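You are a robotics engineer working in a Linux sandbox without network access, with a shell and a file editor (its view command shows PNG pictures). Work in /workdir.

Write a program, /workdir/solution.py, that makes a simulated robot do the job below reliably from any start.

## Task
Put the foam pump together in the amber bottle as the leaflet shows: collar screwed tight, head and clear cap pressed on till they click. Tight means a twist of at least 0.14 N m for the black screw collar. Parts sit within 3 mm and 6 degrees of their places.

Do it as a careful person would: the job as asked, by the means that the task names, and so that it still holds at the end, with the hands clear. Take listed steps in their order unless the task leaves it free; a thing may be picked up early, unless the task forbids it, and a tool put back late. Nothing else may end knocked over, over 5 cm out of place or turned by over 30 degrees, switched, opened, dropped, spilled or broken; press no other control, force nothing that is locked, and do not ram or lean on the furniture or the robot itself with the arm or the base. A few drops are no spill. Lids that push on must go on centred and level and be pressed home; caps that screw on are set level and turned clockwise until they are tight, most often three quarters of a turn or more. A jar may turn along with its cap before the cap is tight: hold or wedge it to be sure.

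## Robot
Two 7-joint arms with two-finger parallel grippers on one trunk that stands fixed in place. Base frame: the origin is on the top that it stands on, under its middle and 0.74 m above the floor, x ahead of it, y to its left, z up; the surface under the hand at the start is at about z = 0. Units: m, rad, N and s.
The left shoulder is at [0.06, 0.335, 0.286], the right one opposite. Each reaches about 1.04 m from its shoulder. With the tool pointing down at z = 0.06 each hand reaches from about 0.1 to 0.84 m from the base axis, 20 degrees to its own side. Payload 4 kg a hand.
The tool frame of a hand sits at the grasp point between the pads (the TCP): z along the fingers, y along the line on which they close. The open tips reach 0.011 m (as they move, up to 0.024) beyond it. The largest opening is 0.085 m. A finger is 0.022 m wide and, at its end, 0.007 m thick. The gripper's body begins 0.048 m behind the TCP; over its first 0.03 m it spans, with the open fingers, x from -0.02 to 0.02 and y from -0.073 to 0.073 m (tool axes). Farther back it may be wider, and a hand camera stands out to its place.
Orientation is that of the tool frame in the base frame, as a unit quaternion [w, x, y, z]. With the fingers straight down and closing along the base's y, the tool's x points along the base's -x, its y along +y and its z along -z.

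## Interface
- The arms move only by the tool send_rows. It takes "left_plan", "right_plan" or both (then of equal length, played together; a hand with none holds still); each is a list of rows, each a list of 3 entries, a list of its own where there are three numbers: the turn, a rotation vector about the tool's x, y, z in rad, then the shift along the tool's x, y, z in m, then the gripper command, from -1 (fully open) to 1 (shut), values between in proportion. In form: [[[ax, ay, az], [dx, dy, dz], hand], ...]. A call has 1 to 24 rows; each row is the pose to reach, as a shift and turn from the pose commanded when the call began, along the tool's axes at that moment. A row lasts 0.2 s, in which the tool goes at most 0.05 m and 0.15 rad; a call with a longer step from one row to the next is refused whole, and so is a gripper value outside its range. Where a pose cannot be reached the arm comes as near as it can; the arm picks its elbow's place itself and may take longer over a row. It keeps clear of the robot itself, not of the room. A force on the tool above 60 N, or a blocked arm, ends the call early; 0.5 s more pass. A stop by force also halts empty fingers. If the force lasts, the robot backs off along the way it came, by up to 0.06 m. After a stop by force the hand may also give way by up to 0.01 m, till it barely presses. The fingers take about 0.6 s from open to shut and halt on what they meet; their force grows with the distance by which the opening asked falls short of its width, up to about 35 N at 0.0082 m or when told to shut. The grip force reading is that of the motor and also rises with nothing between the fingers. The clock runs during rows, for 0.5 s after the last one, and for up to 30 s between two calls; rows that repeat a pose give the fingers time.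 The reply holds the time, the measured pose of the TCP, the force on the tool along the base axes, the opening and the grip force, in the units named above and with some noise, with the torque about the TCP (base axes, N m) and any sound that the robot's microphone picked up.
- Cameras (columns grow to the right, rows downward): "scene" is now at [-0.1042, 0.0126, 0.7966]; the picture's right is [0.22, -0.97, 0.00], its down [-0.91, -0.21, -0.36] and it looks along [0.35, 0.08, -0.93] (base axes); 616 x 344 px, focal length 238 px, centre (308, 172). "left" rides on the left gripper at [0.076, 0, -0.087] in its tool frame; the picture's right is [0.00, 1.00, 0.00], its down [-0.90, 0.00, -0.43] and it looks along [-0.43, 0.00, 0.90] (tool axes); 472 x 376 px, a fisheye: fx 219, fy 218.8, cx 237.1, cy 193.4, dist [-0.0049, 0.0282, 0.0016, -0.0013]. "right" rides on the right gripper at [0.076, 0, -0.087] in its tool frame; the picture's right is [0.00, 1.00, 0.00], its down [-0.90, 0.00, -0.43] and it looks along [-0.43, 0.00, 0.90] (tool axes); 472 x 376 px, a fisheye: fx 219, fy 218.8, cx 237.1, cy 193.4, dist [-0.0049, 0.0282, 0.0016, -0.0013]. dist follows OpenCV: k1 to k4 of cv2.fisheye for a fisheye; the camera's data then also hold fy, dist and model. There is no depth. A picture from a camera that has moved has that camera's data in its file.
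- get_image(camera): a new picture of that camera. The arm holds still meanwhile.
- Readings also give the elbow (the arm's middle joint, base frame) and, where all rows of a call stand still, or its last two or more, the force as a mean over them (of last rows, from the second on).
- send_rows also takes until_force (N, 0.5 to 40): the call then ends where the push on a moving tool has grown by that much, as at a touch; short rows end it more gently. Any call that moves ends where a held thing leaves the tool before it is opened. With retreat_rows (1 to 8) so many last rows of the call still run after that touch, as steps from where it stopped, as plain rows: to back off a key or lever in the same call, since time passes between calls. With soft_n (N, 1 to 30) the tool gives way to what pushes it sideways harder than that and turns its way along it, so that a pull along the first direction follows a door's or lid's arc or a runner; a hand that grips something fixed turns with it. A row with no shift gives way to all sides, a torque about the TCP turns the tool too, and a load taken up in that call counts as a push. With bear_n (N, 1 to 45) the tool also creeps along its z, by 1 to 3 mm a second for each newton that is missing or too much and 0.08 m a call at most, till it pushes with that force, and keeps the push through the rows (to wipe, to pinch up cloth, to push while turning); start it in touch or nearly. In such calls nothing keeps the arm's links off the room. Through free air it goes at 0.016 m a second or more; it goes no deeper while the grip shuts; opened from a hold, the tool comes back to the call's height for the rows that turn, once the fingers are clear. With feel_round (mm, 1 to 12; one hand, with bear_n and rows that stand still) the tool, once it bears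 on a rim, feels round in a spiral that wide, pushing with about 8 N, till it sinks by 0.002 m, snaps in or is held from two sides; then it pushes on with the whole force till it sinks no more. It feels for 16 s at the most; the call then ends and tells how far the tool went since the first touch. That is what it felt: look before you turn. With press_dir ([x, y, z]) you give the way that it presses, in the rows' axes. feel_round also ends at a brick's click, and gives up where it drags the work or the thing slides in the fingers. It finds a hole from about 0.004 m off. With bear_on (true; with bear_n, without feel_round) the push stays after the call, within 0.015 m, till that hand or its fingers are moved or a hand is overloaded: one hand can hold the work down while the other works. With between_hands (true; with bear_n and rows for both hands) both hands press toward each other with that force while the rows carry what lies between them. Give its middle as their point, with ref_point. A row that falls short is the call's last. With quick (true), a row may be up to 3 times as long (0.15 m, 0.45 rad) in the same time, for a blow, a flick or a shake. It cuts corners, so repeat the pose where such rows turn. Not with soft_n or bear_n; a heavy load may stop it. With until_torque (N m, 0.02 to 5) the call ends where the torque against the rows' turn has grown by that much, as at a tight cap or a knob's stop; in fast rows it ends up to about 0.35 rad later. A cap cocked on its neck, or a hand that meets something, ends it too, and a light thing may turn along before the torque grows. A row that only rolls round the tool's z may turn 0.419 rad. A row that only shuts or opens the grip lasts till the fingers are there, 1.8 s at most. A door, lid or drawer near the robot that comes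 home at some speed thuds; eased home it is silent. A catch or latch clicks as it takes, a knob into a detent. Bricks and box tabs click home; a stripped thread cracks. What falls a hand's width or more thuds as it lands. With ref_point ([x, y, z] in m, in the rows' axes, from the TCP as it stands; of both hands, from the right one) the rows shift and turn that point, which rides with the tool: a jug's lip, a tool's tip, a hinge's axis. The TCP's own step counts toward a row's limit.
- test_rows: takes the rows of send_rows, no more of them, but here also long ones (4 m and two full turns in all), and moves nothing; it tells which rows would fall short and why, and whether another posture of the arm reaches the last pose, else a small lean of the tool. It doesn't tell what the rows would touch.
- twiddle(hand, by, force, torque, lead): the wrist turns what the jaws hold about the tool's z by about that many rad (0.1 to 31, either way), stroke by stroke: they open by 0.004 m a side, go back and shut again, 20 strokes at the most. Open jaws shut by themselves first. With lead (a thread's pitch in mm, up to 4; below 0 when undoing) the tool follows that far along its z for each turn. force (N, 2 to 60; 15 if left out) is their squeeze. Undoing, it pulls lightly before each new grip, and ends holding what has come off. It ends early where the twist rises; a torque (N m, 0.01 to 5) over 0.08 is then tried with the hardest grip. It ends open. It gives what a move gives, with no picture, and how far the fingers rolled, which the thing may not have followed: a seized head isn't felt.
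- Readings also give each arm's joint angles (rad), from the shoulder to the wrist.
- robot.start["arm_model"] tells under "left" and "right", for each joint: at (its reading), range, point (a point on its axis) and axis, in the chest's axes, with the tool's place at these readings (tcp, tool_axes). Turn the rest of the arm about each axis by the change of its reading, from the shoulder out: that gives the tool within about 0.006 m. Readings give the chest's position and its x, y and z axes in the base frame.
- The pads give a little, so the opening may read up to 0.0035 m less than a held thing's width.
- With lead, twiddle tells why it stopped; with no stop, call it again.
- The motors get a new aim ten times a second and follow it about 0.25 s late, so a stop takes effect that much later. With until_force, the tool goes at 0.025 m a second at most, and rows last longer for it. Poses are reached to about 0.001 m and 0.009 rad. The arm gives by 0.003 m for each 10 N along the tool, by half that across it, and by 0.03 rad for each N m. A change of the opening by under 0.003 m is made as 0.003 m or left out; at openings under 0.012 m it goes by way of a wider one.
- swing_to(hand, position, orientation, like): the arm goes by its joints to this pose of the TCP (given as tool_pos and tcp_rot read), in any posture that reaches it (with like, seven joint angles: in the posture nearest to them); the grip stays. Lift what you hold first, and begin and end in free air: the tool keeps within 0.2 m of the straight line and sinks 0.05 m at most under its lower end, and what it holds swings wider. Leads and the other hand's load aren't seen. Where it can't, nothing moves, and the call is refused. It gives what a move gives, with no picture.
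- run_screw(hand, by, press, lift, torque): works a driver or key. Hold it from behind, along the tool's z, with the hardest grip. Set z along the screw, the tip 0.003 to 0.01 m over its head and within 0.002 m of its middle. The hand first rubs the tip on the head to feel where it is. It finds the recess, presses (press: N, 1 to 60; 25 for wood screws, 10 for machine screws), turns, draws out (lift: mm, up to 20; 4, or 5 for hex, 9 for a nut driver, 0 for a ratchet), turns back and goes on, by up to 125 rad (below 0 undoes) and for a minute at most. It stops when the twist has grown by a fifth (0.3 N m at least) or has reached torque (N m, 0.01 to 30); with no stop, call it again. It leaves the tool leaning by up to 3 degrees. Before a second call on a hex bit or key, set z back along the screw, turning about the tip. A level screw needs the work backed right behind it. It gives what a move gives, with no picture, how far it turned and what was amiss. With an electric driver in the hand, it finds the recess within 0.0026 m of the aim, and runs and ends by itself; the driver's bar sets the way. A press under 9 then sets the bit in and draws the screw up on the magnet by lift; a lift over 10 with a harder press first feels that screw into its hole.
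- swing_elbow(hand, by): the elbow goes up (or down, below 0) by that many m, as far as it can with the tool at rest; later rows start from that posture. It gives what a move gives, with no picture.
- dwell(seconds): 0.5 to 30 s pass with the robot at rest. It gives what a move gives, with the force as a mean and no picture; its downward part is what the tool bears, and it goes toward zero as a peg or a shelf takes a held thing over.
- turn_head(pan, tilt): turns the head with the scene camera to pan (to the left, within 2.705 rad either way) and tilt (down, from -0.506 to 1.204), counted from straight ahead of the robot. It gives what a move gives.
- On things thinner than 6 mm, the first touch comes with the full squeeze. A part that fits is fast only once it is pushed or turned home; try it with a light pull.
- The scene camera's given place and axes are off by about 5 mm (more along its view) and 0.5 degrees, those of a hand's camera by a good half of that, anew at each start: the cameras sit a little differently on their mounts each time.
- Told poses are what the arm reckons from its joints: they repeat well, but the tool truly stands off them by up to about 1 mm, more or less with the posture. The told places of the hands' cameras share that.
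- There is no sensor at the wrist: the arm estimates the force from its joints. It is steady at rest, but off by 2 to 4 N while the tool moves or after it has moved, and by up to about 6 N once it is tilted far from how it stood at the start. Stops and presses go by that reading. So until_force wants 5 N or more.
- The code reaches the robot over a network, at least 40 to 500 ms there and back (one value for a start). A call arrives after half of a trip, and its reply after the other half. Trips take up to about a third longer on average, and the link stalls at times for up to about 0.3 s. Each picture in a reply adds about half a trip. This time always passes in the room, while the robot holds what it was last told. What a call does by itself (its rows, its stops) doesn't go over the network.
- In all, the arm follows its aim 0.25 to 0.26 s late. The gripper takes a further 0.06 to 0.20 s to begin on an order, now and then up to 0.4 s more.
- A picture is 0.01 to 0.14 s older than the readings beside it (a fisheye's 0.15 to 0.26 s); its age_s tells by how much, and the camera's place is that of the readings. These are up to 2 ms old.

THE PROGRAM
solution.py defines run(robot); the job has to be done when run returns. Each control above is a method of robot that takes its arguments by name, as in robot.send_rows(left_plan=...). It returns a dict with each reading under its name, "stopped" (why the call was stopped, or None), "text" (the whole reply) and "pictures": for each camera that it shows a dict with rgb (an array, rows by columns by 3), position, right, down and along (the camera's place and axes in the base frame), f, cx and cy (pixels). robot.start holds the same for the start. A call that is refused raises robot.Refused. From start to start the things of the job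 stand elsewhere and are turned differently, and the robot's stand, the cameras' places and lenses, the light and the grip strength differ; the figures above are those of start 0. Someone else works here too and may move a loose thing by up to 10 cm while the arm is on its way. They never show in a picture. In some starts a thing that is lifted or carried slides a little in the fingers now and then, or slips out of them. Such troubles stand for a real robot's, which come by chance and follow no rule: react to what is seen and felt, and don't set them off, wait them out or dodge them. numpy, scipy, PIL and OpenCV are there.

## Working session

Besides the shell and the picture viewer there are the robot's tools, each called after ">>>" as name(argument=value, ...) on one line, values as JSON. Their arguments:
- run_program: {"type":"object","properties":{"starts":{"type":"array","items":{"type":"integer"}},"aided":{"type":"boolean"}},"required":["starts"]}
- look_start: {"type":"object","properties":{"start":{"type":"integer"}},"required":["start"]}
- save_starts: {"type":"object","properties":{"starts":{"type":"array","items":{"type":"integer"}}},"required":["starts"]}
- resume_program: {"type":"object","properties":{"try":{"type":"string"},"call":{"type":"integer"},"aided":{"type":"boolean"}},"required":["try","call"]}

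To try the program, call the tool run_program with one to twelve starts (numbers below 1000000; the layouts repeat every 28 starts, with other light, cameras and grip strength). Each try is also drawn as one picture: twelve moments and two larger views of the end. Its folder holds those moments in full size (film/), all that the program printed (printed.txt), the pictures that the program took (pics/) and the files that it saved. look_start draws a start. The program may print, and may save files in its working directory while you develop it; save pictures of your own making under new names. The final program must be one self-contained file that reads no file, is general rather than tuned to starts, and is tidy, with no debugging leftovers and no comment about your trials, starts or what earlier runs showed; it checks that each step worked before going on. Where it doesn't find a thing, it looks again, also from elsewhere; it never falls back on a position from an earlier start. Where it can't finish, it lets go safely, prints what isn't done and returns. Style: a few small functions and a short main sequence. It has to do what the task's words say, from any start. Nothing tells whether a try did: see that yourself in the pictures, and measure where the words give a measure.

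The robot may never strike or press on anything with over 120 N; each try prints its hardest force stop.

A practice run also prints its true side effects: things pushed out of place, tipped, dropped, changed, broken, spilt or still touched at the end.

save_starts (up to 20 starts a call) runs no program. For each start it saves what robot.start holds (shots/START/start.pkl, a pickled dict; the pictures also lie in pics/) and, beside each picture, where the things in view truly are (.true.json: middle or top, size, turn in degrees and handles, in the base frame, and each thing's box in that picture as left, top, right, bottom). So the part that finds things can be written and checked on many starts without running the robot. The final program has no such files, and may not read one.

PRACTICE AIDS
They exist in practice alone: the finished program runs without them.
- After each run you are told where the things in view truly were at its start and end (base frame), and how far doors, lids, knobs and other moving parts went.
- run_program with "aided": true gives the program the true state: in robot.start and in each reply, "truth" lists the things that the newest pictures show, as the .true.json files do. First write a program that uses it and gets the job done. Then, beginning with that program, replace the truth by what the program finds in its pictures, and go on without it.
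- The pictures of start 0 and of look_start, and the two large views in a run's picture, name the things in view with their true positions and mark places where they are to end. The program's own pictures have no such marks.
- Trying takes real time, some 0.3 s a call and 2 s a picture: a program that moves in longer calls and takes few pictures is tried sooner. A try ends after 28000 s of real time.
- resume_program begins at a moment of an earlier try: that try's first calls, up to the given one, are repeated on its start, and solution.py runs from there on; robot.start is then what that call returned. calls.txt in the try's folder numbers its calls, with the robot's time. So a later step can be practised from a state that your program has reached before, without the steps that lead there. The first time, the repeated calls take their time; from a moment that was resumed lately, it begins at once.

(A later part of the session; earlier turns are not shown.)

```bash
cd /workdir; python -m pyflakes solution.py 2>&1 | head; cat src/a_geom.py src/b_arm.py
```

```text
python3.13: No module named pyflakes
"""Put the foam pump together in the amber bottle.

Every part is found in the pictures by fitting its shape, taken with a grasp that both its present
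place and the bottle allow, felt into its seat and checked there before the next one is fetched.
"""
import itertools
from contextlib import ExitStack, suppress
from dataclasses import dataclass, replace

import cv2
import numpy as np
from scipy.ndimage import gaussian_filter1d
from scipy.spatial.distance import cdist
from scipy.spatial.transform import Rotation

MM = 0.001
X, Y, Z = np.eye(3)
TOOL_DOWN = np.diag([-1.0, 1, -1, 1])
inv, norm = np.linalg.inv, np.linalg.norm
random = np.random.default_rng(0)


class Trouble(Exception):
    """A step did not go as planned."""


class Lost(Trouble):
    """A thing was sought all over the table in vain."""


def require(condition, complaint):
    if not condition:
        raise Trouble(complaint)


# ---------------------------------------------------------------- poses and solids

def unit(v):
    return v / norm(v, axis=-1, keepdims=True)


def around(count):
    return np.arange(count) * 2 * np.pi / count


def heading(angle):
    return np.stack([np.cos(angle), np.sin(angle), 0 * angle], -1)


def angle_between(way, other):
    """The turn about the upright that leads from one direction to another."""
    return np.arctan2(np.cross(way, other)[2], way @ other)


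def pose(position=(0, 0, 0), axes=np.eye(3)):
    out = np.zeros(np.broadcast_shapes(np.shape(position)[:-1], np.shape(axes)[:-2]) + (4, 4))
    out[..., :3, :3], out[..., :3, 3], out[..., 3, 3] = axes, position, 1
    return out


def spin(axis, angle):
    cross, angle = np.cross(np.eye(3), axis), np.asarray(angle, float)[..., None, None]
    return np.eye(3) + np.sin(angle) * cross + (1 - np.cos(angle)) * (cross @ cross)


def turn(axis, angle):
    return pose(axes=spin(axis, angle))


def nudge(change, pivot=np.zeros(3)):
    """Rigid moves from shifts and turns about a point."""
    return pose(pivot + change[..., :3], Rotation.from_rotvec(change[..., 3:]).as_matrix()) @ pose(-pivot)


def change_between(frame, other):
    """The shift and the turn that lead from one frame to another, along the first one's axes."""
    move = inv(frame) @ other
    return np.r_[move[:3, 3], Rotation.from_matrix(move[:3, :3]).as_rotvec()]


def lifted(frame, height):
    return pose(np.multiply.outer(height, Z)) @ frame


def carry(frame, points):
    """Points, or balls (x, y, z, radius), taken out of a frame or of a stack of frames."""
    xyz = points[:, :3] @ np.swapaxes(frame[..., :3, :3], -1, -2) + frame[..., None, :3, 3]
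    return np.concatenate([xyz, np.broadcast_to(points[:, 3:], xyz.shape[:-1] + (points.shape[1] - 3,))], -1)


def rod(start, end, radius):
    along = np.subtract(end, start, dtype=float)
    side = unit(np.cross(along, X if abs(along[0]) < 0.9 * norm(along) else Y))
    axes = np.column_stack([np.cross(side, unit(along)), side, unit(along)])
    return pose(start + along / 2, axes), np.array([radius, np.inf, norm(along) / 2])


def block(frame, size):
    return frame, np.array(size) / 2


def lathed(*sections, at=(0, 0)):
    """Rods on one upright axis from (bottom, top, diameter) in millimetres."""
    return [rod(MM * np.r_[at, low], MM * np.r_[at, high], MM * width / 2) for low, high, width in sections]


def moved(frame, solids):
    return [(frame @ own, half) for own, half in solids]


def distance(points, solids):
    """Signed distance from each point to the nearest of the solids."""
    flat, best = np.ascontiguousarray(points.reshape(-1, 3).T), np.ones(points.shape[:-1]).ravel()
    for frame, half in solids:
        x, y, z = np.abs(frame[:3, :3].T @ flat - (frame[:3, 3] @ frame[:3, :3])[:, None])
        x, y, z = (np.sqrt(x * x + y * y) - half[0], -1.0, z - half[2]) if np.isinf(half[1]) else (x - half[0], y - half[1], z - half[2])
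        outside = np.sqrt(np.maximum(x, 0) ** 2 + np.maximum(y, 0) ** 2 + np.maximum(z, 0) ** 2)
        best = np.minimum(best, np.where(outside > 0, outside, np.maximum(np.maximum(x, y), z)))
    return best.reshape(points.shape[:-1])


def first_hit(origin, rays, solids):
    """How far each ray runs before it meets one of the solids."""
    best = np.full(len(rays), 9.0)
    for frame, half in solids:
        start, way = (origin - frame[:3, 3]) @ frame[:3, :3], rays @ frame[:3, :3] + 1e-9
        middle, spread = -start / way, np.abs(half / way)
        if np.isinf(half[1]):
            across = (way[:, :2] ** 2).sum(1, keepdims=True)
            middle[:, :2] = -way[:, :2] @ start[:2, None] / across
            square = middle[:, :1] ** 2 - (start[:2] @ start[:2] - half[0] ** 2) / across
            spread[:, :2] = np.sign(square) * np.sqrt(np.abs(square))
        near, far = (middle - spread).max(1), (middle + spread).min(1)
        best = np.where((near < far) & (near > 0), np.minimum(best, near), best)
    return best


def gap(balls, solids):
    return (distance(balls[..., :3], solids) - balls[..., 3]).min(-1)


def apart(balls, others):
    a, b = balls[..., :3], others[..., :3]
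    square = (a * a).sum(-1)[..., None] + (b * b).sum(-1)[..., None, :] - 2 * a @ np.swapaxes(b, -1, -2)
    return (np.sqrt(np.abs(square)) - balls[..., 3:] - others[..., None, :, 3]).min((-1, -2))


def nearby(solids, point, reach):
    return [solid for solid in solids if distance(point, [solid]) < reach]


def balls_of(solids):
    """A chain of balls along each rod, wide enough to cover it."""
    chains = [carry(frame, np.array([[0, 0, z, half[0]] for z in np.linspace(-half[2], half[2], 2 + int(half[2] / 0.01))]))
              for frame, half in solids]
    return np.vstack(chains + [np.zeros((0, 4))])


# ---------------------------------------------------------------- the robot

OPEN = 0.085
TOUCH = 6.0
CAMERA_PLACE = np.array([0.076, 0, -0.087])
JOINT_WEIGHTS = np.array([1, 1.3, 1, 1, 0.7, 0.8, 0.3])
LEVERS = np.array([1, 1, 1, 0.2, 0.2, 0.2])      # weigh a turn against a shift
TABLE = [block(pose([0, 0, -0.5]), [4, 4, 1])]
MAST = [rod([0, 0, 0], [0, 0, 0.09], 0.052), block(pose([-0.018, 0, 0.095]), [0.182, 0.056, 0.022]),
        rod([-0.02, 0, 0.1], [-0.16, 0, 0.75], 0.028), rod([-0.125, 0, 0.74], [-0.125, 0, 0.9], 0.075),
        block(pose([-0.6, 0, 0.5]), [1, 0.02, 1])]      # no arm reaches round behind it
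ARM_BASES = [rod([0.06, y, 0], [0.06, y, 0.24], 0.06) for y in (-0.335, 0.335)]      # with the room the robot leaves round them


def tip_reach(width):
    """How far the finger tips stand beyond the tool point at this opening."""
    return np.sqrt(0.057 ** 2 - (width / 2 - 0.005) ** 2) - 0.0325


def hand_balls(width):
    tip, face, share = tip_reach(width), width / 2, width / OPEN
    root, knuckle = np.array([face + 0.021, tip - 0.052]), np.array([0.051 + 0.012 * share, -0.068 - 0.02 * share])
    side = [(x, face + 0.007, tip - z, 0.007) for x in (-0.005, 0.005) for z in (0.012, 0.022, 0.032)]
    side += [(x, face + 0.0035, tip - 0.004, 0.004) for x in (-0.008, 0.008)]
    side += [(x, face + 0.012, tip - 0.045, 0.012) for x in (-0.006, 0.006)]
    side += [(x, *(root + s * (knuckle - root)), 0.013) for x in (-0.007, 0.007) for s in (0, 0.5, 1)]
    side += [(x, face / 2 + 0.013, -0.042 - 0.012 * share, 0.011) for x in (-0.008, 0.008)]
    side += [(0, 0.02, -0.069, 0.021), (0, 0.012, -0.098, 0.032), (0.058, 0.026, -0.158, 0.027)]
    body = [(0, 0, -z, 0.041) for z in (0.12, 0.16, 0.2)] + [(0.009, 0, -0.06, 0.012), (0.082, 0, -0.103, 0.022), (-0.042, 0, -0.107, 0.025)]
    return np.vstack([side, np.multiply(side, [1, -1, 1, 1]), body])


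def fingers(width):
    """The finger ends as blocks."""
    return [block(pose([0, side * (width + thick) / 2, tip_reach(width) - back - 0.0185]), [0.022, thick, 0.037])
            for side in (-1, 1) for thick, back in ((0.007, 0), (0.014, 0.006))]


def hand_points(width):
    """The hand's balls together with the sharp borders of its pads."""
    tip, face = tip_reach(width), width / 2
    pad = [(x, face + y, tip, 0) for x in np.linspace(-0.011, 0.011, 5) for y in (0, 0.007)]
    pad += [(x, face, tip - z, 0) for x in (-0.011, 0.011) for z in np.linspace(0.004, 0.028, 7)]
    return np.vstack([hand_balls(width), pad, np.multiply(pad, [1, -1, 1, 1])])


class Chain:
    """Kinematics of one arm, for many postures at once."""

    def __init__(self, start, side):
        model = start["arm_model"][side]
        frame, self.points, self.axes = pose(start["chest position"]), [], []
        for point, axis, angle in zip(np.array(model["point"]), unit(np.array(model["axis"])), model["at"]):
            self.points.append(carry(frame, point[None])[0])
            self.axes.append(frame[:3, :3] @ axis)
            frame = frame @ pose(point) @ turn(axis, -angle) @ pose(-point)
        self.tool = frame @ pose(model["tcp"], Rotation.from_matrix(np.transpose(model["tool_axes"])).as_matrix())
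        self.low, self.high = np.transpose(model["range"])

    def forward(self, q):
        """Tool poses, joint places and joint axes."""
        axes, origin, joints, pivots = np.eye(3)[None], np.zeros((len(q), 3)), [], []
        for point, axis, angle in zip(self.points, self.axes, q.T):
            joints.append(axes @ point + origin)
            axes = axes @ spin(axis, angle)
            pivots.append(axes @ axis)
            origin = joints[-1] - axes @ point
        return pose(origin, axes) @ self.tool, np.stack(joints, 1), np.stack(pivots, 1)

    def follow(self, q, target):
        """Bring each posture to the tool pose; also tell which of them get there."""
        for _ in range(5):
            tool, joints, pivots = self.forward(q)
            twist = Rotation.from_matrix(target[:3, :3] @ np.swapaxes(tool[:, :3, :3], 1, 2)).as_rotvec()
            miss = np.hstack([target[:3, 3] - tool[:, :3, 3], 0.3 * twist])
            if np.abs(miss).max() < 1e-4:
                break
            rates = np.concatenate([np.cross(pivots, tool[:, None, :3, 3] - joints), 0.3 * pivots], 2)
            step = rates @ np.linalg.solve(np.swapaxes(rates, 1, 2) @ rates + 1e-5 * np.eye(6), miss[..., None])
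            q = q + np.clip(step[..., 0], -0.4, 0.4)
        return q, norm(miss, axis=1) < 5e-4

    def slack(self, q):
        return np.minimum(q - self.low, self.high - q).min(-1)

    def within(self, q):
        return np.clip(q, self.low + 0.2, self.high - 0.2)

    def postures(self, target):
        """Postures that put the tool at the pose, with the elbow swung out in steps."""
        shoulder = self.points[1]
        upper, fore, hand = np.diff([shoulder[2], self.points[3][2], self.points[5][2], self.tool[2, 3]])
        wrist = target[:3, 3] - hand * target[:3, 2] - shoulder
        cosine = (wrist @ wrist - upper ** 2 - fore ** 2) / (2 * upper * fore)
        if not -0.86 < cosine < 0.99:
            return np.zeros((0, 7))
        bend, line = np.arccos(cosine), unit(wrist)
        lean = np.arctan2(fore * np.sin(bend), upper + fore * cosine)
        hinge = spin(line, np.linspace(-1.35, 1.35, 19)) @ unit(np.cross(Z, line))
        along = np.cos(lean) * line + np.sin(lean) * np.cross(line, hinge)
        first = np.stack([np.cross(hinge, along), hinge, along], 2)
        last = np.swapaxes(first @ spin(Y, bend), 1, 2) @ target[:3, :3] @ self.tool[:3, :3].T
        ends = [(e, e * [1, -1, 1] + [np.pi, 0, np.pi]) for e in map(euler_angles, (first, last))]
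        q = np.vstack([np.column_stack([a, np.full(len(a), bend), b]) for a, b in itertools.product(*ends)])
        q, there = self.follow(q * np.sign(np.sum(self.axes, 1)), target)
        q = (q + np.pi) % (2 * np.pi) - np.pi
        return q[there & (self.slack(q) > 0.12)]


def euler_angles(axes):
    """Turns about z, y and z that give these axes."""
    return np.column_stack([np.arctan2(axes[:, 1, 2], axes[:, 0, 2]), np.arccos(np.clip(axes[:, 2, 2], -1, 1)),
                            np.arctan2(axes[:, 2, 1], -axes[:, 2, 0])])


def link_balls(tool, joints):
    """Balls along the upper arm (the first ten, from the shoulder on), the forearm and the wrist."""
    links = [(joints[:, 1], joints[:, 3], np.linspace(0, 1, 10)), (joints[:, 3], joints[:, 5], np.linspace(0.14, 1, 7)),
             (joints[:, 5], tool[:, :3, 3], (0.12, 0.24))]
    centres = np.stack([a + s * (b - a) for a, b, steps in links for s in steps], 1)
    radii = MM * np.array([60, 52, 49, 48, 48, 48, 48, 50, 54, 60, 51, 47, 44, 43, 44, 48, 51, 47, 43])
    return np.dstack([centres, np.broadcast_to(radii, centres.shape[:2])])


def route(chain, start, goal, clearance, margin, rounds=60):
    """Postures to pass between two postures, from two random trees that grow until they meet."""
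    ends = np.array([start, goal])
    room = clearance(ends) - 0.002

    def free_share(a, b, count):
        q = np.linspace(a, b, count + 1)[1:].reshape(-1, 7)
        need = np.minimum(margin, (room + 0.03 * norm(q[:, None, :6] - ends[:, :6], axis=2)).min(1))
        return np.cumprod((clearance(q) >= need).reshape(count, -1), 0).mean(0)

    def joined(a, b):
        return all(free_share(a, b, 1 + int(np.abs(b - a).max() / step))[0] == 1 for step in (0.3, 0.04))

    trees, tried = [[[start]], [[goal]]], np.zeros((1, 1))
    for _ in range(rounds):
        tips = [np.array([path[-1] for path in tree]) for tree in trees]
        tried = np.pad(tried, [(0, len(own) - size) for own, size in zip(tips, tried.shape)])
        spans = cdist(*(own * JOINT_WEIGHTS for own in tips)) + tried
        for i, j in zip(*np.unravel_index(np.argsort(spans, None)[:6], spans.shape)):
            tried[i] += 0.1
            tried[:, j] += 0.1
            if joined(tips[0][i], tips[1][j]):
                path, short = trees[0][i] + trees[1][j][::-1], [0]
                while short[-1] < len(path) - 1:
                    short.append(next(k for k in range(len(path) - 1, 0, -1) if k == short[-1] + 1 or joined(path[short[-1]], path[k])))
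                return [path[k] for k in short[1:]]
        for tree, own, others in zip(trees, tips, tips[::-1]):
            aims = np.vstack([random.choice(own, 12), random.choice(others, 12)]) + 0.8 * random.standard_normal((24, 7))
            nearest = cdist(aims * JOINT_WEIGHTS, own * JOINT_WEIGHTS).argmin(1)
            steps = 0.7 * unit(chain.within(aims) - own[nearest])
            shares = free_share(own[nearest], chain.within(own[nearest] + steps), 10)
            tree += [tree[i] + [own[i] + share * (chain.within(own[i] + step) - own[i])]
                     for i, step, share in zip(nearest, steps, shares) if share > 0.25]
    return None


class Arm:
    """One arm: its readings, the pose it was last told and its basic moves."""

    def __init__(self, robot, side, clues):
        self.robot, self.side, self.chain, self.clues = robot, side, Chain(robot.start, side), clues
        self.part, self.grasp, self.opening, self.clicked = None, None, OPEN, False
        self.shunned = []      # postures to which no way was found
        self.read(robot.start)

    def read(self, reply, aim=None):
        self.q = np.array(reply[self.side + "_joint angles"])
        axes = Rotation.from_quat(np.roll(reply[self.side + "_tcp_rot"], -1)).as_matrix()
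        self.tool = pose(reply[self.side + "_tool_pos"], axes)
        self.width, self.force = reply[self.side + "_grip_width"], np.array(reply[self.side + "_contact_force"])
        self.aim = self.tool if aim is None else aim
        self.reply, self.clicked = reply, self.clicked or "snap" in str(reply.get("heard"))
        if self.part and not self.holding():
            self.clues[self.part], self.part = self.tool[:3, 3], None
            self.grip(self.grasp.opening)      # it may still hang between the fingers
            raise Trouble("it slipped out of the fingers")

    def holding(self):
        return self.reply[self.side + "_grasp_force"] > 1.5 and self.width > self.opening

    def balls(self, loaded=True):
        tool, joints, _ = self.chain.forward(self.q[None])
        return np.vstack([link_balls(tool, joints)[0], carry(self.tool, self.hand(loaded))])

    def balls_at(self, q, width):
        tool, joints, _ = self.chain.forward(q[None])
        return np.vstack([link_balls(tool, joints)[0], carry(tool[0], hand_balls(width))])

    def hand(self, loaded=True):
        load = moved(inv(self.grasp.tool), self.part.solids) if self.part and loaded else []
        return np.vstack([hand_balls(self.width), balls_of(load)])

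    def clearance(self, q, solids, other, hand):
        """Least distance in each posture to the things and to the robot itself; a sagging elbow counts as lack of room."""
        tool, joints, _ = self.chain.forward(q)
        links, hands = link_balls(tool, joints), carry(tool, hand)
        outer = np.concatenate([links[:, 10:], hands], 1)
        line = unit(joints[:, 5] - joints[:, 1])
        upright = (unit(np.cross(line, joints[:, 3] - joints[:, 1])) * unit(np.cross(line, Z))).sum(1)
        return np.min([gap(links[:, 2:], MAST) - 0.012, gap(outer, ARM_BASES), apart(outer[:, 5:], links[:, :4]) - 0.032,
                       apart(np.concatenate([links, hands], 1), other) - 0.017, gap(hands, solids + MAST),
                       gap(links[:, 2:4], solids) + 0.022, gap(links[:, 4:], solids), 0.3 * (upright - 0.15), 0.7 - tool[:, 2, 3]], 0)

    def swing(self, q, halvings=3):
        """Go by the joints, in halves where the tool would stray far from the straight line; tell whether that worked."""
        tools = self.chain.forward(np.linspace(self.q, q, 15))[0]
        line = tools[:, :3, 3]
        if norm(line - np.linspace(line[0], line[-1], 15), axis=1).max() < 0.1 and line[:, 2].min() > line[[0, -1], 2].min() - 0.03:
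            quaternion = np.roll(Rotation.from_matrix(tools[-1, :3, :3]).as_quat(), 1)
            with suppress(self.robot.Refused):
                reply = self.robot.swing_to(hand=self.side, position=line[-1].tolist(), orientation=quaternion.tolist(), like=q.tolist())
                self.read(reply, None if reply["stopped"] else tools[-1])
                require(not reply["stopped"], f"the {self.side} arm was stopped: {reply['stopped']}")
                return np.abs(self.q - q).max() < 0.15
        return halvings > 0 and self.swing((self.q + q) / 2, halvings - 1) and self.swing(q, halvings - 1)

    def move(self, target, step=0.02, touch=None, twist=None):
        """Go straight to a pose, or only until the push or the twist has grown by so much; tell whether it got there."""
        start, change = self.aim, change_between(self.aim, target)
        way = change * LEVERS
        count = int(np.clip(norm(way) / step + 1, 1, 24))
        grip = float(np.clip(1 - 2 * self.opening / OPEN, -1, 1))
        rows = [[row[3:].tolist(), row[:3].tolist(), grip] for row in np.linspace(0, change, count + 1)[1:]]
        stops = {name: limit for name, limit in (("until_force", touch), ("until_torque", twist)) if limit}
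        reply = self.robot.send_rows(**{self.side + "_plan": rows}, **stops)
        self.read(reply, target)
        if reply["stopped"]:
            self.aim = start @ nudge(np.clip(change_between(start, self.tool) * LEVERS @ way / (way @ way + 1e-12), 0, 1) * change)
        miss = change_between(self.aim, self.tool)
        if norm(miss[:3]) > 0.0035 + norm(self.force) / 1500 or norm(miss[3:]) > 0.08:
            self.aim = self.tool
        require("blocked" not in str(reply["stopped"]), f"the {self.side} arm was blocked")
        return self.aim is target

    def ease(self, target):
        """Go slowly to a pose unless something is in the way; a single stop may be only the force reading's drift."""
        return self.move(target, 0.004, TOUCH) or self.move(target, 0.004, TOUCH)

    def grip(self, opening):
        self.opening = float(np.clip(opening, 0, OPEN))
        self.move(self.aim)
```

```bash
cd /workdir && cat src/h_task.py
```

```text
# ---------------------------------------------------------------- handling the parts

FIRM = 45.0
SHORT_OF_SEAT = 0.0025
TIGHT = 0.4           # well over the twist that the task asks for, as the arms feel it only roughly
PITCH = 0.003
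PECKS = np.vstack([np.zeros(3), 1.3 * MM * heading(around(6)), 2.6 * MM * heading(around(12))])


def aim_anew(bench, arm, thing, tool):
    """Look at a thing from close by; a tool pose that was planned for it follows it to where it now shows."""
    last = bench.places[thing]
    confirm(bench, thing, [glance(bench, arm)])
    return bench.places[thing] @ inv(last) @ tool


def feel_depth(arm, tool):
    """How far below this pose the finger inside the seal is just clear of what lies there."""
    arm.ease(lifted(tool, 0.002))
    touched = not arm.move(lifted(tool, -0.01), 0.003, TOUCH)
    return min(0, arm.aim[2, 3] + 0.7 * MM - tool[2, 3]) * touched


def pick(bench, part, arm, grasp, q):
    """Take a part and lift it free."""
    arm.grip(grasp.opening)
    bench.send(arm, q)
    tool = aim_anew(bench, arm, part, bench.places[part] @ grasp.tool)
    arm.move(approach(tool))
    if part is SEAL:
        tool, grasp.tool = lifted(np.array([tool, grasp.tool]), feel_depth(arm, tool))
        arm.move(tool, 0.004)
    else:
        arm.ease(tool)
    arm.grasp = grasp
    if norm(arm.tool[:3, 3] - tool[:3, 3]) < 0.002:
        arm.grip(grasp.band.width - grasp.band.squeeze)
    if not (arm.holding() and arm.width < grasp.band.width + 0.003):
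        step_back(arm, grasp.opening)
        raise Trouble("the fingers did not get hold of it")
    arm.part, rise = part, bench.lift(part, bench.places.pop(part))
    arm.move(lifted(arm.aim, rise), 0.008)


def let_go(arm, opening):
    """Take the push off, open the fingers and draw them back, rising so that they drag nothing along."""
    arm.part = None
    arm.move(lifted(arm.aim, 1.3 * max(0, arm.tool[2, 3] - arm.aim[2, 3])))
    arm.grip(opening)
    arm.move(lifted(arm.aim @ pose(-0.045 * Z), 0.015), 0.008)


def stances_of(part):
    """The ways to set a part down, best first: the slender ones would topple."""
    return ["side", "foot"] if part in (BARREL, SPRING) else ["foot", "side"]


def set_down(bench, arm):
    """Put what the arm holds on a free place on the table."""
    plan = bench.plan_set_down(arm, stances_of(arm.part) + ["top"])
    require(plan, "there is no way to set it down")
    bench.send(arm, plan[1])
    arm.move(lifted(plan[2] @ arm.grasp.tool, -MM), 0.003, TOUCH)
    bench.places[arm.part] = plan[2]
    let_go(arm, arm.grasp.band.width + WIDE)


def fetch(bench, part):
    """The arm that holds the part so that it can go in; a part that lies awkwardly is first set down in a better way."""
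    for arm in bench.arms:
        if arm.part is part:
            return arm
        if arm.part:
            set_down(bench, arm)
    for _ in range(3):
        if not bench.cocked(part):
            locate(bench, part)
        plan = bench.plan_direct(part, bench.places[part])
        if not plan and part in (SPRING, GAUZE):      # their ends are alike
            bench.places[part] = bench.places[part] @ upended(part)
            plan = bench.plan_direct(part, bench.places[part])
        if plan:
            pick(bench, part, *plan[1:])
            return plan[1]
        plan = next(filter(None, (bench.plan_shift(part, stance) for stance in stances_of(part))), None)
        require(plan, "neither hand can get at it")
        pick(bench, part, *plan[1:])
        set_down(bench, plan[1])
    raise Trouble("it keeps lying awkwardly")


def feel_in(arm, tool, pecks, slant):
    """Lower the held part at a slant till the tool is at this pose; where it is stopped, lift it a little and try beside.
    Tell how much too short it stays."""
    centre, least, peck, height = np.zeros(3), np.inf, 0, arm.aim[2, 3] - tool[2, 3]
    while peck < pecks:
        aim = pose(centre + PECKS[peck]) @ tool
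        arm.move(pose(height * (Z + slant)) @ aim)
        arm.move(lifted(aim, -0.002), 0.003, TOUCH)
        short = arm.tool[2, 3] - tool[2, 3]
        if short < SHORT_OF_SEAT + arm.part.sinks:
            return 0
        if short < least - 0.002:
            centre, least, peck = centre + PECKS[peck], short, 0
        peck, height = peck + 1, short + 0.002
        arm.move(lifted(aim, height))
    return short


def turn_toward(frame, other):
    """The turn about its z that brings a frame nearest to another."""
    axes = frame[:3, :3].T @ other[:3, :3]
    return np.arctan2(axes[1, 0] - axes[0, 1], axes[0, 0] + axes[1, 1])


def release_pose(bench, arm, lookers):
    """The tool's pose for letting go of the held part, from fresh views of it and of the bottle."""
    part, views = arm.part, [view_of(bench, picture_of(bench, own.side), own, loaded=False) for own in lookers]
    check_hold(bench, arm, views)
    confirm(bench, BOTTLE, views, moved(arm.tool @ inv(arm.grasp.tool), part.solids))
    seat = lifted(bench.places[BOTTLE], part.seat) @ turn(Z, turn_toward(bench.places[BOTTLE], arm.aim @ inv(arm.grasp.tool)))
    above = release_height(part, arm.grasp.band.width, arm.grasp.tool, bench.stack(), 0)
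    return lifted(seat @ arm.grasp.tool, part.proud + part.catch + min(above, part.drop))


def lower(bench, arm):
    """Bring the held part down into its place, looking again each time that it is held up."""
    lookers = watchers(bench, arm)
    tool = release_pose(bench, arm, lookers)
    for pecks in (1, 7, len(PECKS)):
        if pecks > 1:
            with suppress(Trouble):
                tool = release_pose(bench, arm, lookers)
        require(norm(change_between(arm.aim, tool)[3:]) < 0.15, "it has turned in the fingers")
        short = feel_in(arm, tool, pecks, 0.07 * bench.spout)      # the cap's rim passes wide of the spout
        if not short or pecks > 1 and short < arm.part.stuck:
            break
    if arm.part is CAP and short > 0.04:      # it is the wrong way round
        arm.grasp.tool = upended(CAP) @ arm.grasp.tool
    require(short < arm.part.stuck, "it does not go in")
    if arm.part.catch:
        arm.move(lifted(arm.tool, -0.011), 0.002, 3 * TOUCH)


def put(bench, arm):
    """Carry the held part over the bottle, feel it into its place and let go; if it slips there, it may be in all the same."""
    part, plan = arm.part, bench.plan_put(arm, arm.part, arm.grasp)
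    require(plan, "the hand can't bring it to the bottle")
    bench.send(arm, plan[1])
    arm.clicked = bench.other(arm).clicked = False
    hover = arm.aim[2, 3]
    try:
        lower(bench, arm)
    except Trouble:
        if arm.part:
            arm.move(lifted(arm.aim, hover - arm.aim[2, 3]), 0.008)
            raise
    if arm.part is SEAL:      # sliding deeper frees the inner finger if the ring clings to it
        arm.part = None
        arm.grip(0.0135)
        arm.move(lifted(arm.tool, -0.015), 0.002, 30)
    let_go(arm, arm.grasp.opening)
    bench.fitted[part] = part.seat + part.proud


def grip_height(bench):
    return bench.fitted[COLLAR] + 0.009 + tip_reach(0.047)


def step_back(arm, opening):
    arm.grip(opening)
    arm.move(approach(arm.aim), 0.008)


def slide_bottle(bench, holder, tool):
    """Slide the held bottle along the table till the tool is at this pose."""
    start = holder.aim
    holder.move(tool, 0.004, 3 * TOUCH)
    bench.places[BOTTLE] = pose((holder.aim @ inv(start) @ bench.places[BOTTLE])[:3, 3] * [1, 1, 0])


def screw_tight(bench):
    """Hold the bottle with one hand, slid to where there is room, and turn the collar with the other until it is tight."""
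    plan = next(filter(None, (bench.plan_hold(grip_height(bench), shift) for shift in bench.roomy_shifts())), None)
    require(plan, "neither hand can hold the bottle")
    _, holder, q, tool, slide = plan
    holder.grip(OPEN)
    bench.send(holder, q)
    tool = aim_anew(bench, holder, BOTTLE, tool)
    holder.move(approach(tool))
    with ExitStack() as afterwards:
        afterwards.callback(step_back, holder, OPEN)
        require(holder.ease(tool), "the hand met something on its way to the bottle")
        holder.grip(0.047)
        require(0.052 < holder.width < 0.06, "the fingers missed the bottle")
        afterwards.callback(slide_bottle, bench, holder, tool)
        slide_bottle(bench, holder, slide @ tool)
        afterwards.callback(bench.park, bench.other(holder))
        twist_collar(bench, bench.other(holder))


def twist_felt(arm, holder):
    """The twist with which one hand turns the collar against the other, as both of them feel it."""
    return (arm.reply[arm.side + "_wrist_torque"][2] - arm.reply[holder.side + "_wrist_torque"][2]) / 2


def stroke(arm, holder, target):
    """Grip the collar and turn it on; where it resists, go on in small steps and tell whether it gets tight."""
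    arm.grip(0.04)
    require(arm.holding(), "the fingers missed the collar")
    loose = twist_felt(arm, holder)
    arm.move(target, 0.01, twist=0.25)
    for _ in range(16 if arm.reply["stopped"] else 0):
        arm.move(arm.aim @ turn(Z, 0.025))
        if twist_felt(arm, holder) - loose > TIGHT:
            return True
    return False


def twist_collar(bench, arm):
    """Turn the collar down its thread, stroke by stroke, until it is tight."""
    plan = bench.plan_above(arm, bench.over_bottle(grip_height(bench)), bench.other(arm).balls())
    require(plan, "the hand can't get above the collar")
    arm.grip(0.07)
    bench.go(arm, plan[2])
    tool = aim_anew(bench, arm, BOTTLE, plan[3])
    arm.move(lifted(tool, 0.04))
    try:
        require(arm.ease(tool), "the hand met something on its way to the collar")
        for _ in range(16):
            arm.move(tool @ turn(Z, -STROKE / 2))
            sink = min(PITCH * STROKE / (2 * np.pi), bench.fitted[COLLAR] - COLLAR.seat)
            tool, bench.fitted[COLLAR] = lifted(tool, -sink), bench.fitted[COLLAR] - sink
            if stroke(arm, bench.other(arm), tool @ turn(Z, STROKE / 2)):
                return
            arm.grip(0.07)
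        raise Trouble("it does not get tight")
    finally:
        step_back(arm, 0.07)


def press_home(bench, part):
    """Press on the top of a part with the finger tips until it clicks or sits, keeping them from straying as the arm gives."""
    opening, force = (0.018, 2 * TOUCH) if part is BARREL else (0, FIRM)
    top = bench.over_bottle(bench.fitted[part] + part.height + tip_reach(opening))
    plan = best_of((bench.plan_above(arm, top) for arm in bench.arms), 2)
    require(plan, "neither hand can get above it")
    _, arm, q, tool = plan
    arm.grip(opening)
    bench.send(arm, q)
    tool = aim_anew(bench, arm, BOTTLE, tool)
    arm.move(lifted(tool, 0.015))
    way, unloaded = [arm.aim], arm.force[2]
    while len(way) < 28 and not bench.clicked() and arm.force[2] - unloaded < force:
        stray = ((arm.tool - tool) @ [0, 0, tip_reach(0), 1])[:3] * [1, 1, 0]
        way.append(pose(-1.3 * stray * (arm.force[2] - unloaded > 3) - 0.002 * Z) @ arm.aim)
        arm.move(way[-1])
    arm.move(way[0], 0.004)
    arm.move(lifted(tool, 0.04))


def swivel(bench, angle):
    """Turn the head on its stem by this angle, or by a part of it where no wrist goes so far."""
    plan = next(filter(None, (bench.plan_swivel(share * angle) for share in (1, 0.5, 0.25))), None)
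    require(plan, "neither hand can turn it")
    _, arm, q, tools = plan
    arm.grip(0.024 + WIDE)
    bench.send(arm, q)
    tools = aim_anew(bench, arm, BOTTLE, tools)
    arm.move(lifted(tools[0], 0.04))
    try:
        require(arm.ease(tools[0]), "the hand met something on its way to the head")
        arm.grip(0.021)
        all(arm.move(tool, twist=0.25) for tool in tools[1:])
    finally:
        step_back(arm, 0.024 + WIDE)


def point_spout(bench):
    """Bring the head's spout over the label, as the leaflet shows; a head that stays askew still takes the cap."""
    for _ in range(6):
        with suppress(Trouble):
            angle = angle_between(bench.spout, label_side(bench))
            if abs(angle) < 0.06:
                return
            swivel(bench, angle if abs(angle) > 0.15 else 0.6 * angle)      # a small miss is partly an error of sight
        require(inspect(bench, HEAD) < HOME, "it is not home")
    print("Not done: the spout was not seen over the label")


def add(bench, part):
    """Get one part into its place and make it fast."""
    if part not in bench.fitted:
        put(bench, fetch(bench, part))
        require(inspect(bench, part) < np.inf, "it is not in its place")
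    if part.proud or bench.fitted[part] > part.seat:
        screw_tight(bench) if part is COLLAR else press_home(bench, part)
        bench.fitted[part] = part.seat
        require(inspect(bench, part) < HOME, "it is not home")
    if part is HEAD:
        point_spout(bench)


def recover(bench, missing, afresh):
    """Take stock after a trouble: find the bottle again and see what has stayed on it; to start afresh, set down what is held."""
    part = missing[0]
    if bench.holder() and afresh:
        set_down(bench, bench.holder())
    locate(bench, BOTTLE)
    if bench.on_bottle(part):
        inspect(bench, part)
    if bench.cocked(part):
        fetch(bench, part)
    if bench.fitted and part not in bench.fitted:
        below = list(bench.fitted)[-1]
        if not below.proud and inspect(bench, below) == np.inf:
            missing.insert(0, below)


def assemble(bench, missing):
    """Work off the missing parts in their order, starting over where a step fails."""
    failures = []
    while missing:
        count = failures.count(missing[0])
        require(count < 12, f"gave up on the {missing[0].name}")
        try:
            if count:
                recover(bench, missing, count % 2 == 0)
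            add(bench, missing[0])
            del missing[0]
        except (Trouble, bench.robot.Refused) as trouble:
            print(f"{missing[0].name}: {trouble}")
            failures += missing[:1] * (5 if isinstance(trouble, Lost) else 1)


def withdraw(bench):
    """Let go of everything and take both hands away."""
    for arm in bench.arms:
        with suppress(Trouble, bench.robot.Refused):
            if arm.part:
                set_down(bench, arm)
        with suppress(Trouble, bench.robot.Refused):
            if arm in bench.parking:
                bench.park(arm)


def run(robot):
    bench, missing = Bench(robot), list(PARTS)
    try:
        for arm in bench.arms:
            calibrate(arm, robot.start["pictures"][arm.side])
        scan_room(bench)
        for arm in bench.arms:
            bench.choose_parking(arm)
        survey(bench)
        assemble(bench, missing)
    except Exception as trouble:
        print(f"Stopped: {trouble}")
    withdraw(bench)
    print("Not done: " + ", ".join(part.name for part in missing) if missing else "The pump is put together.")
```

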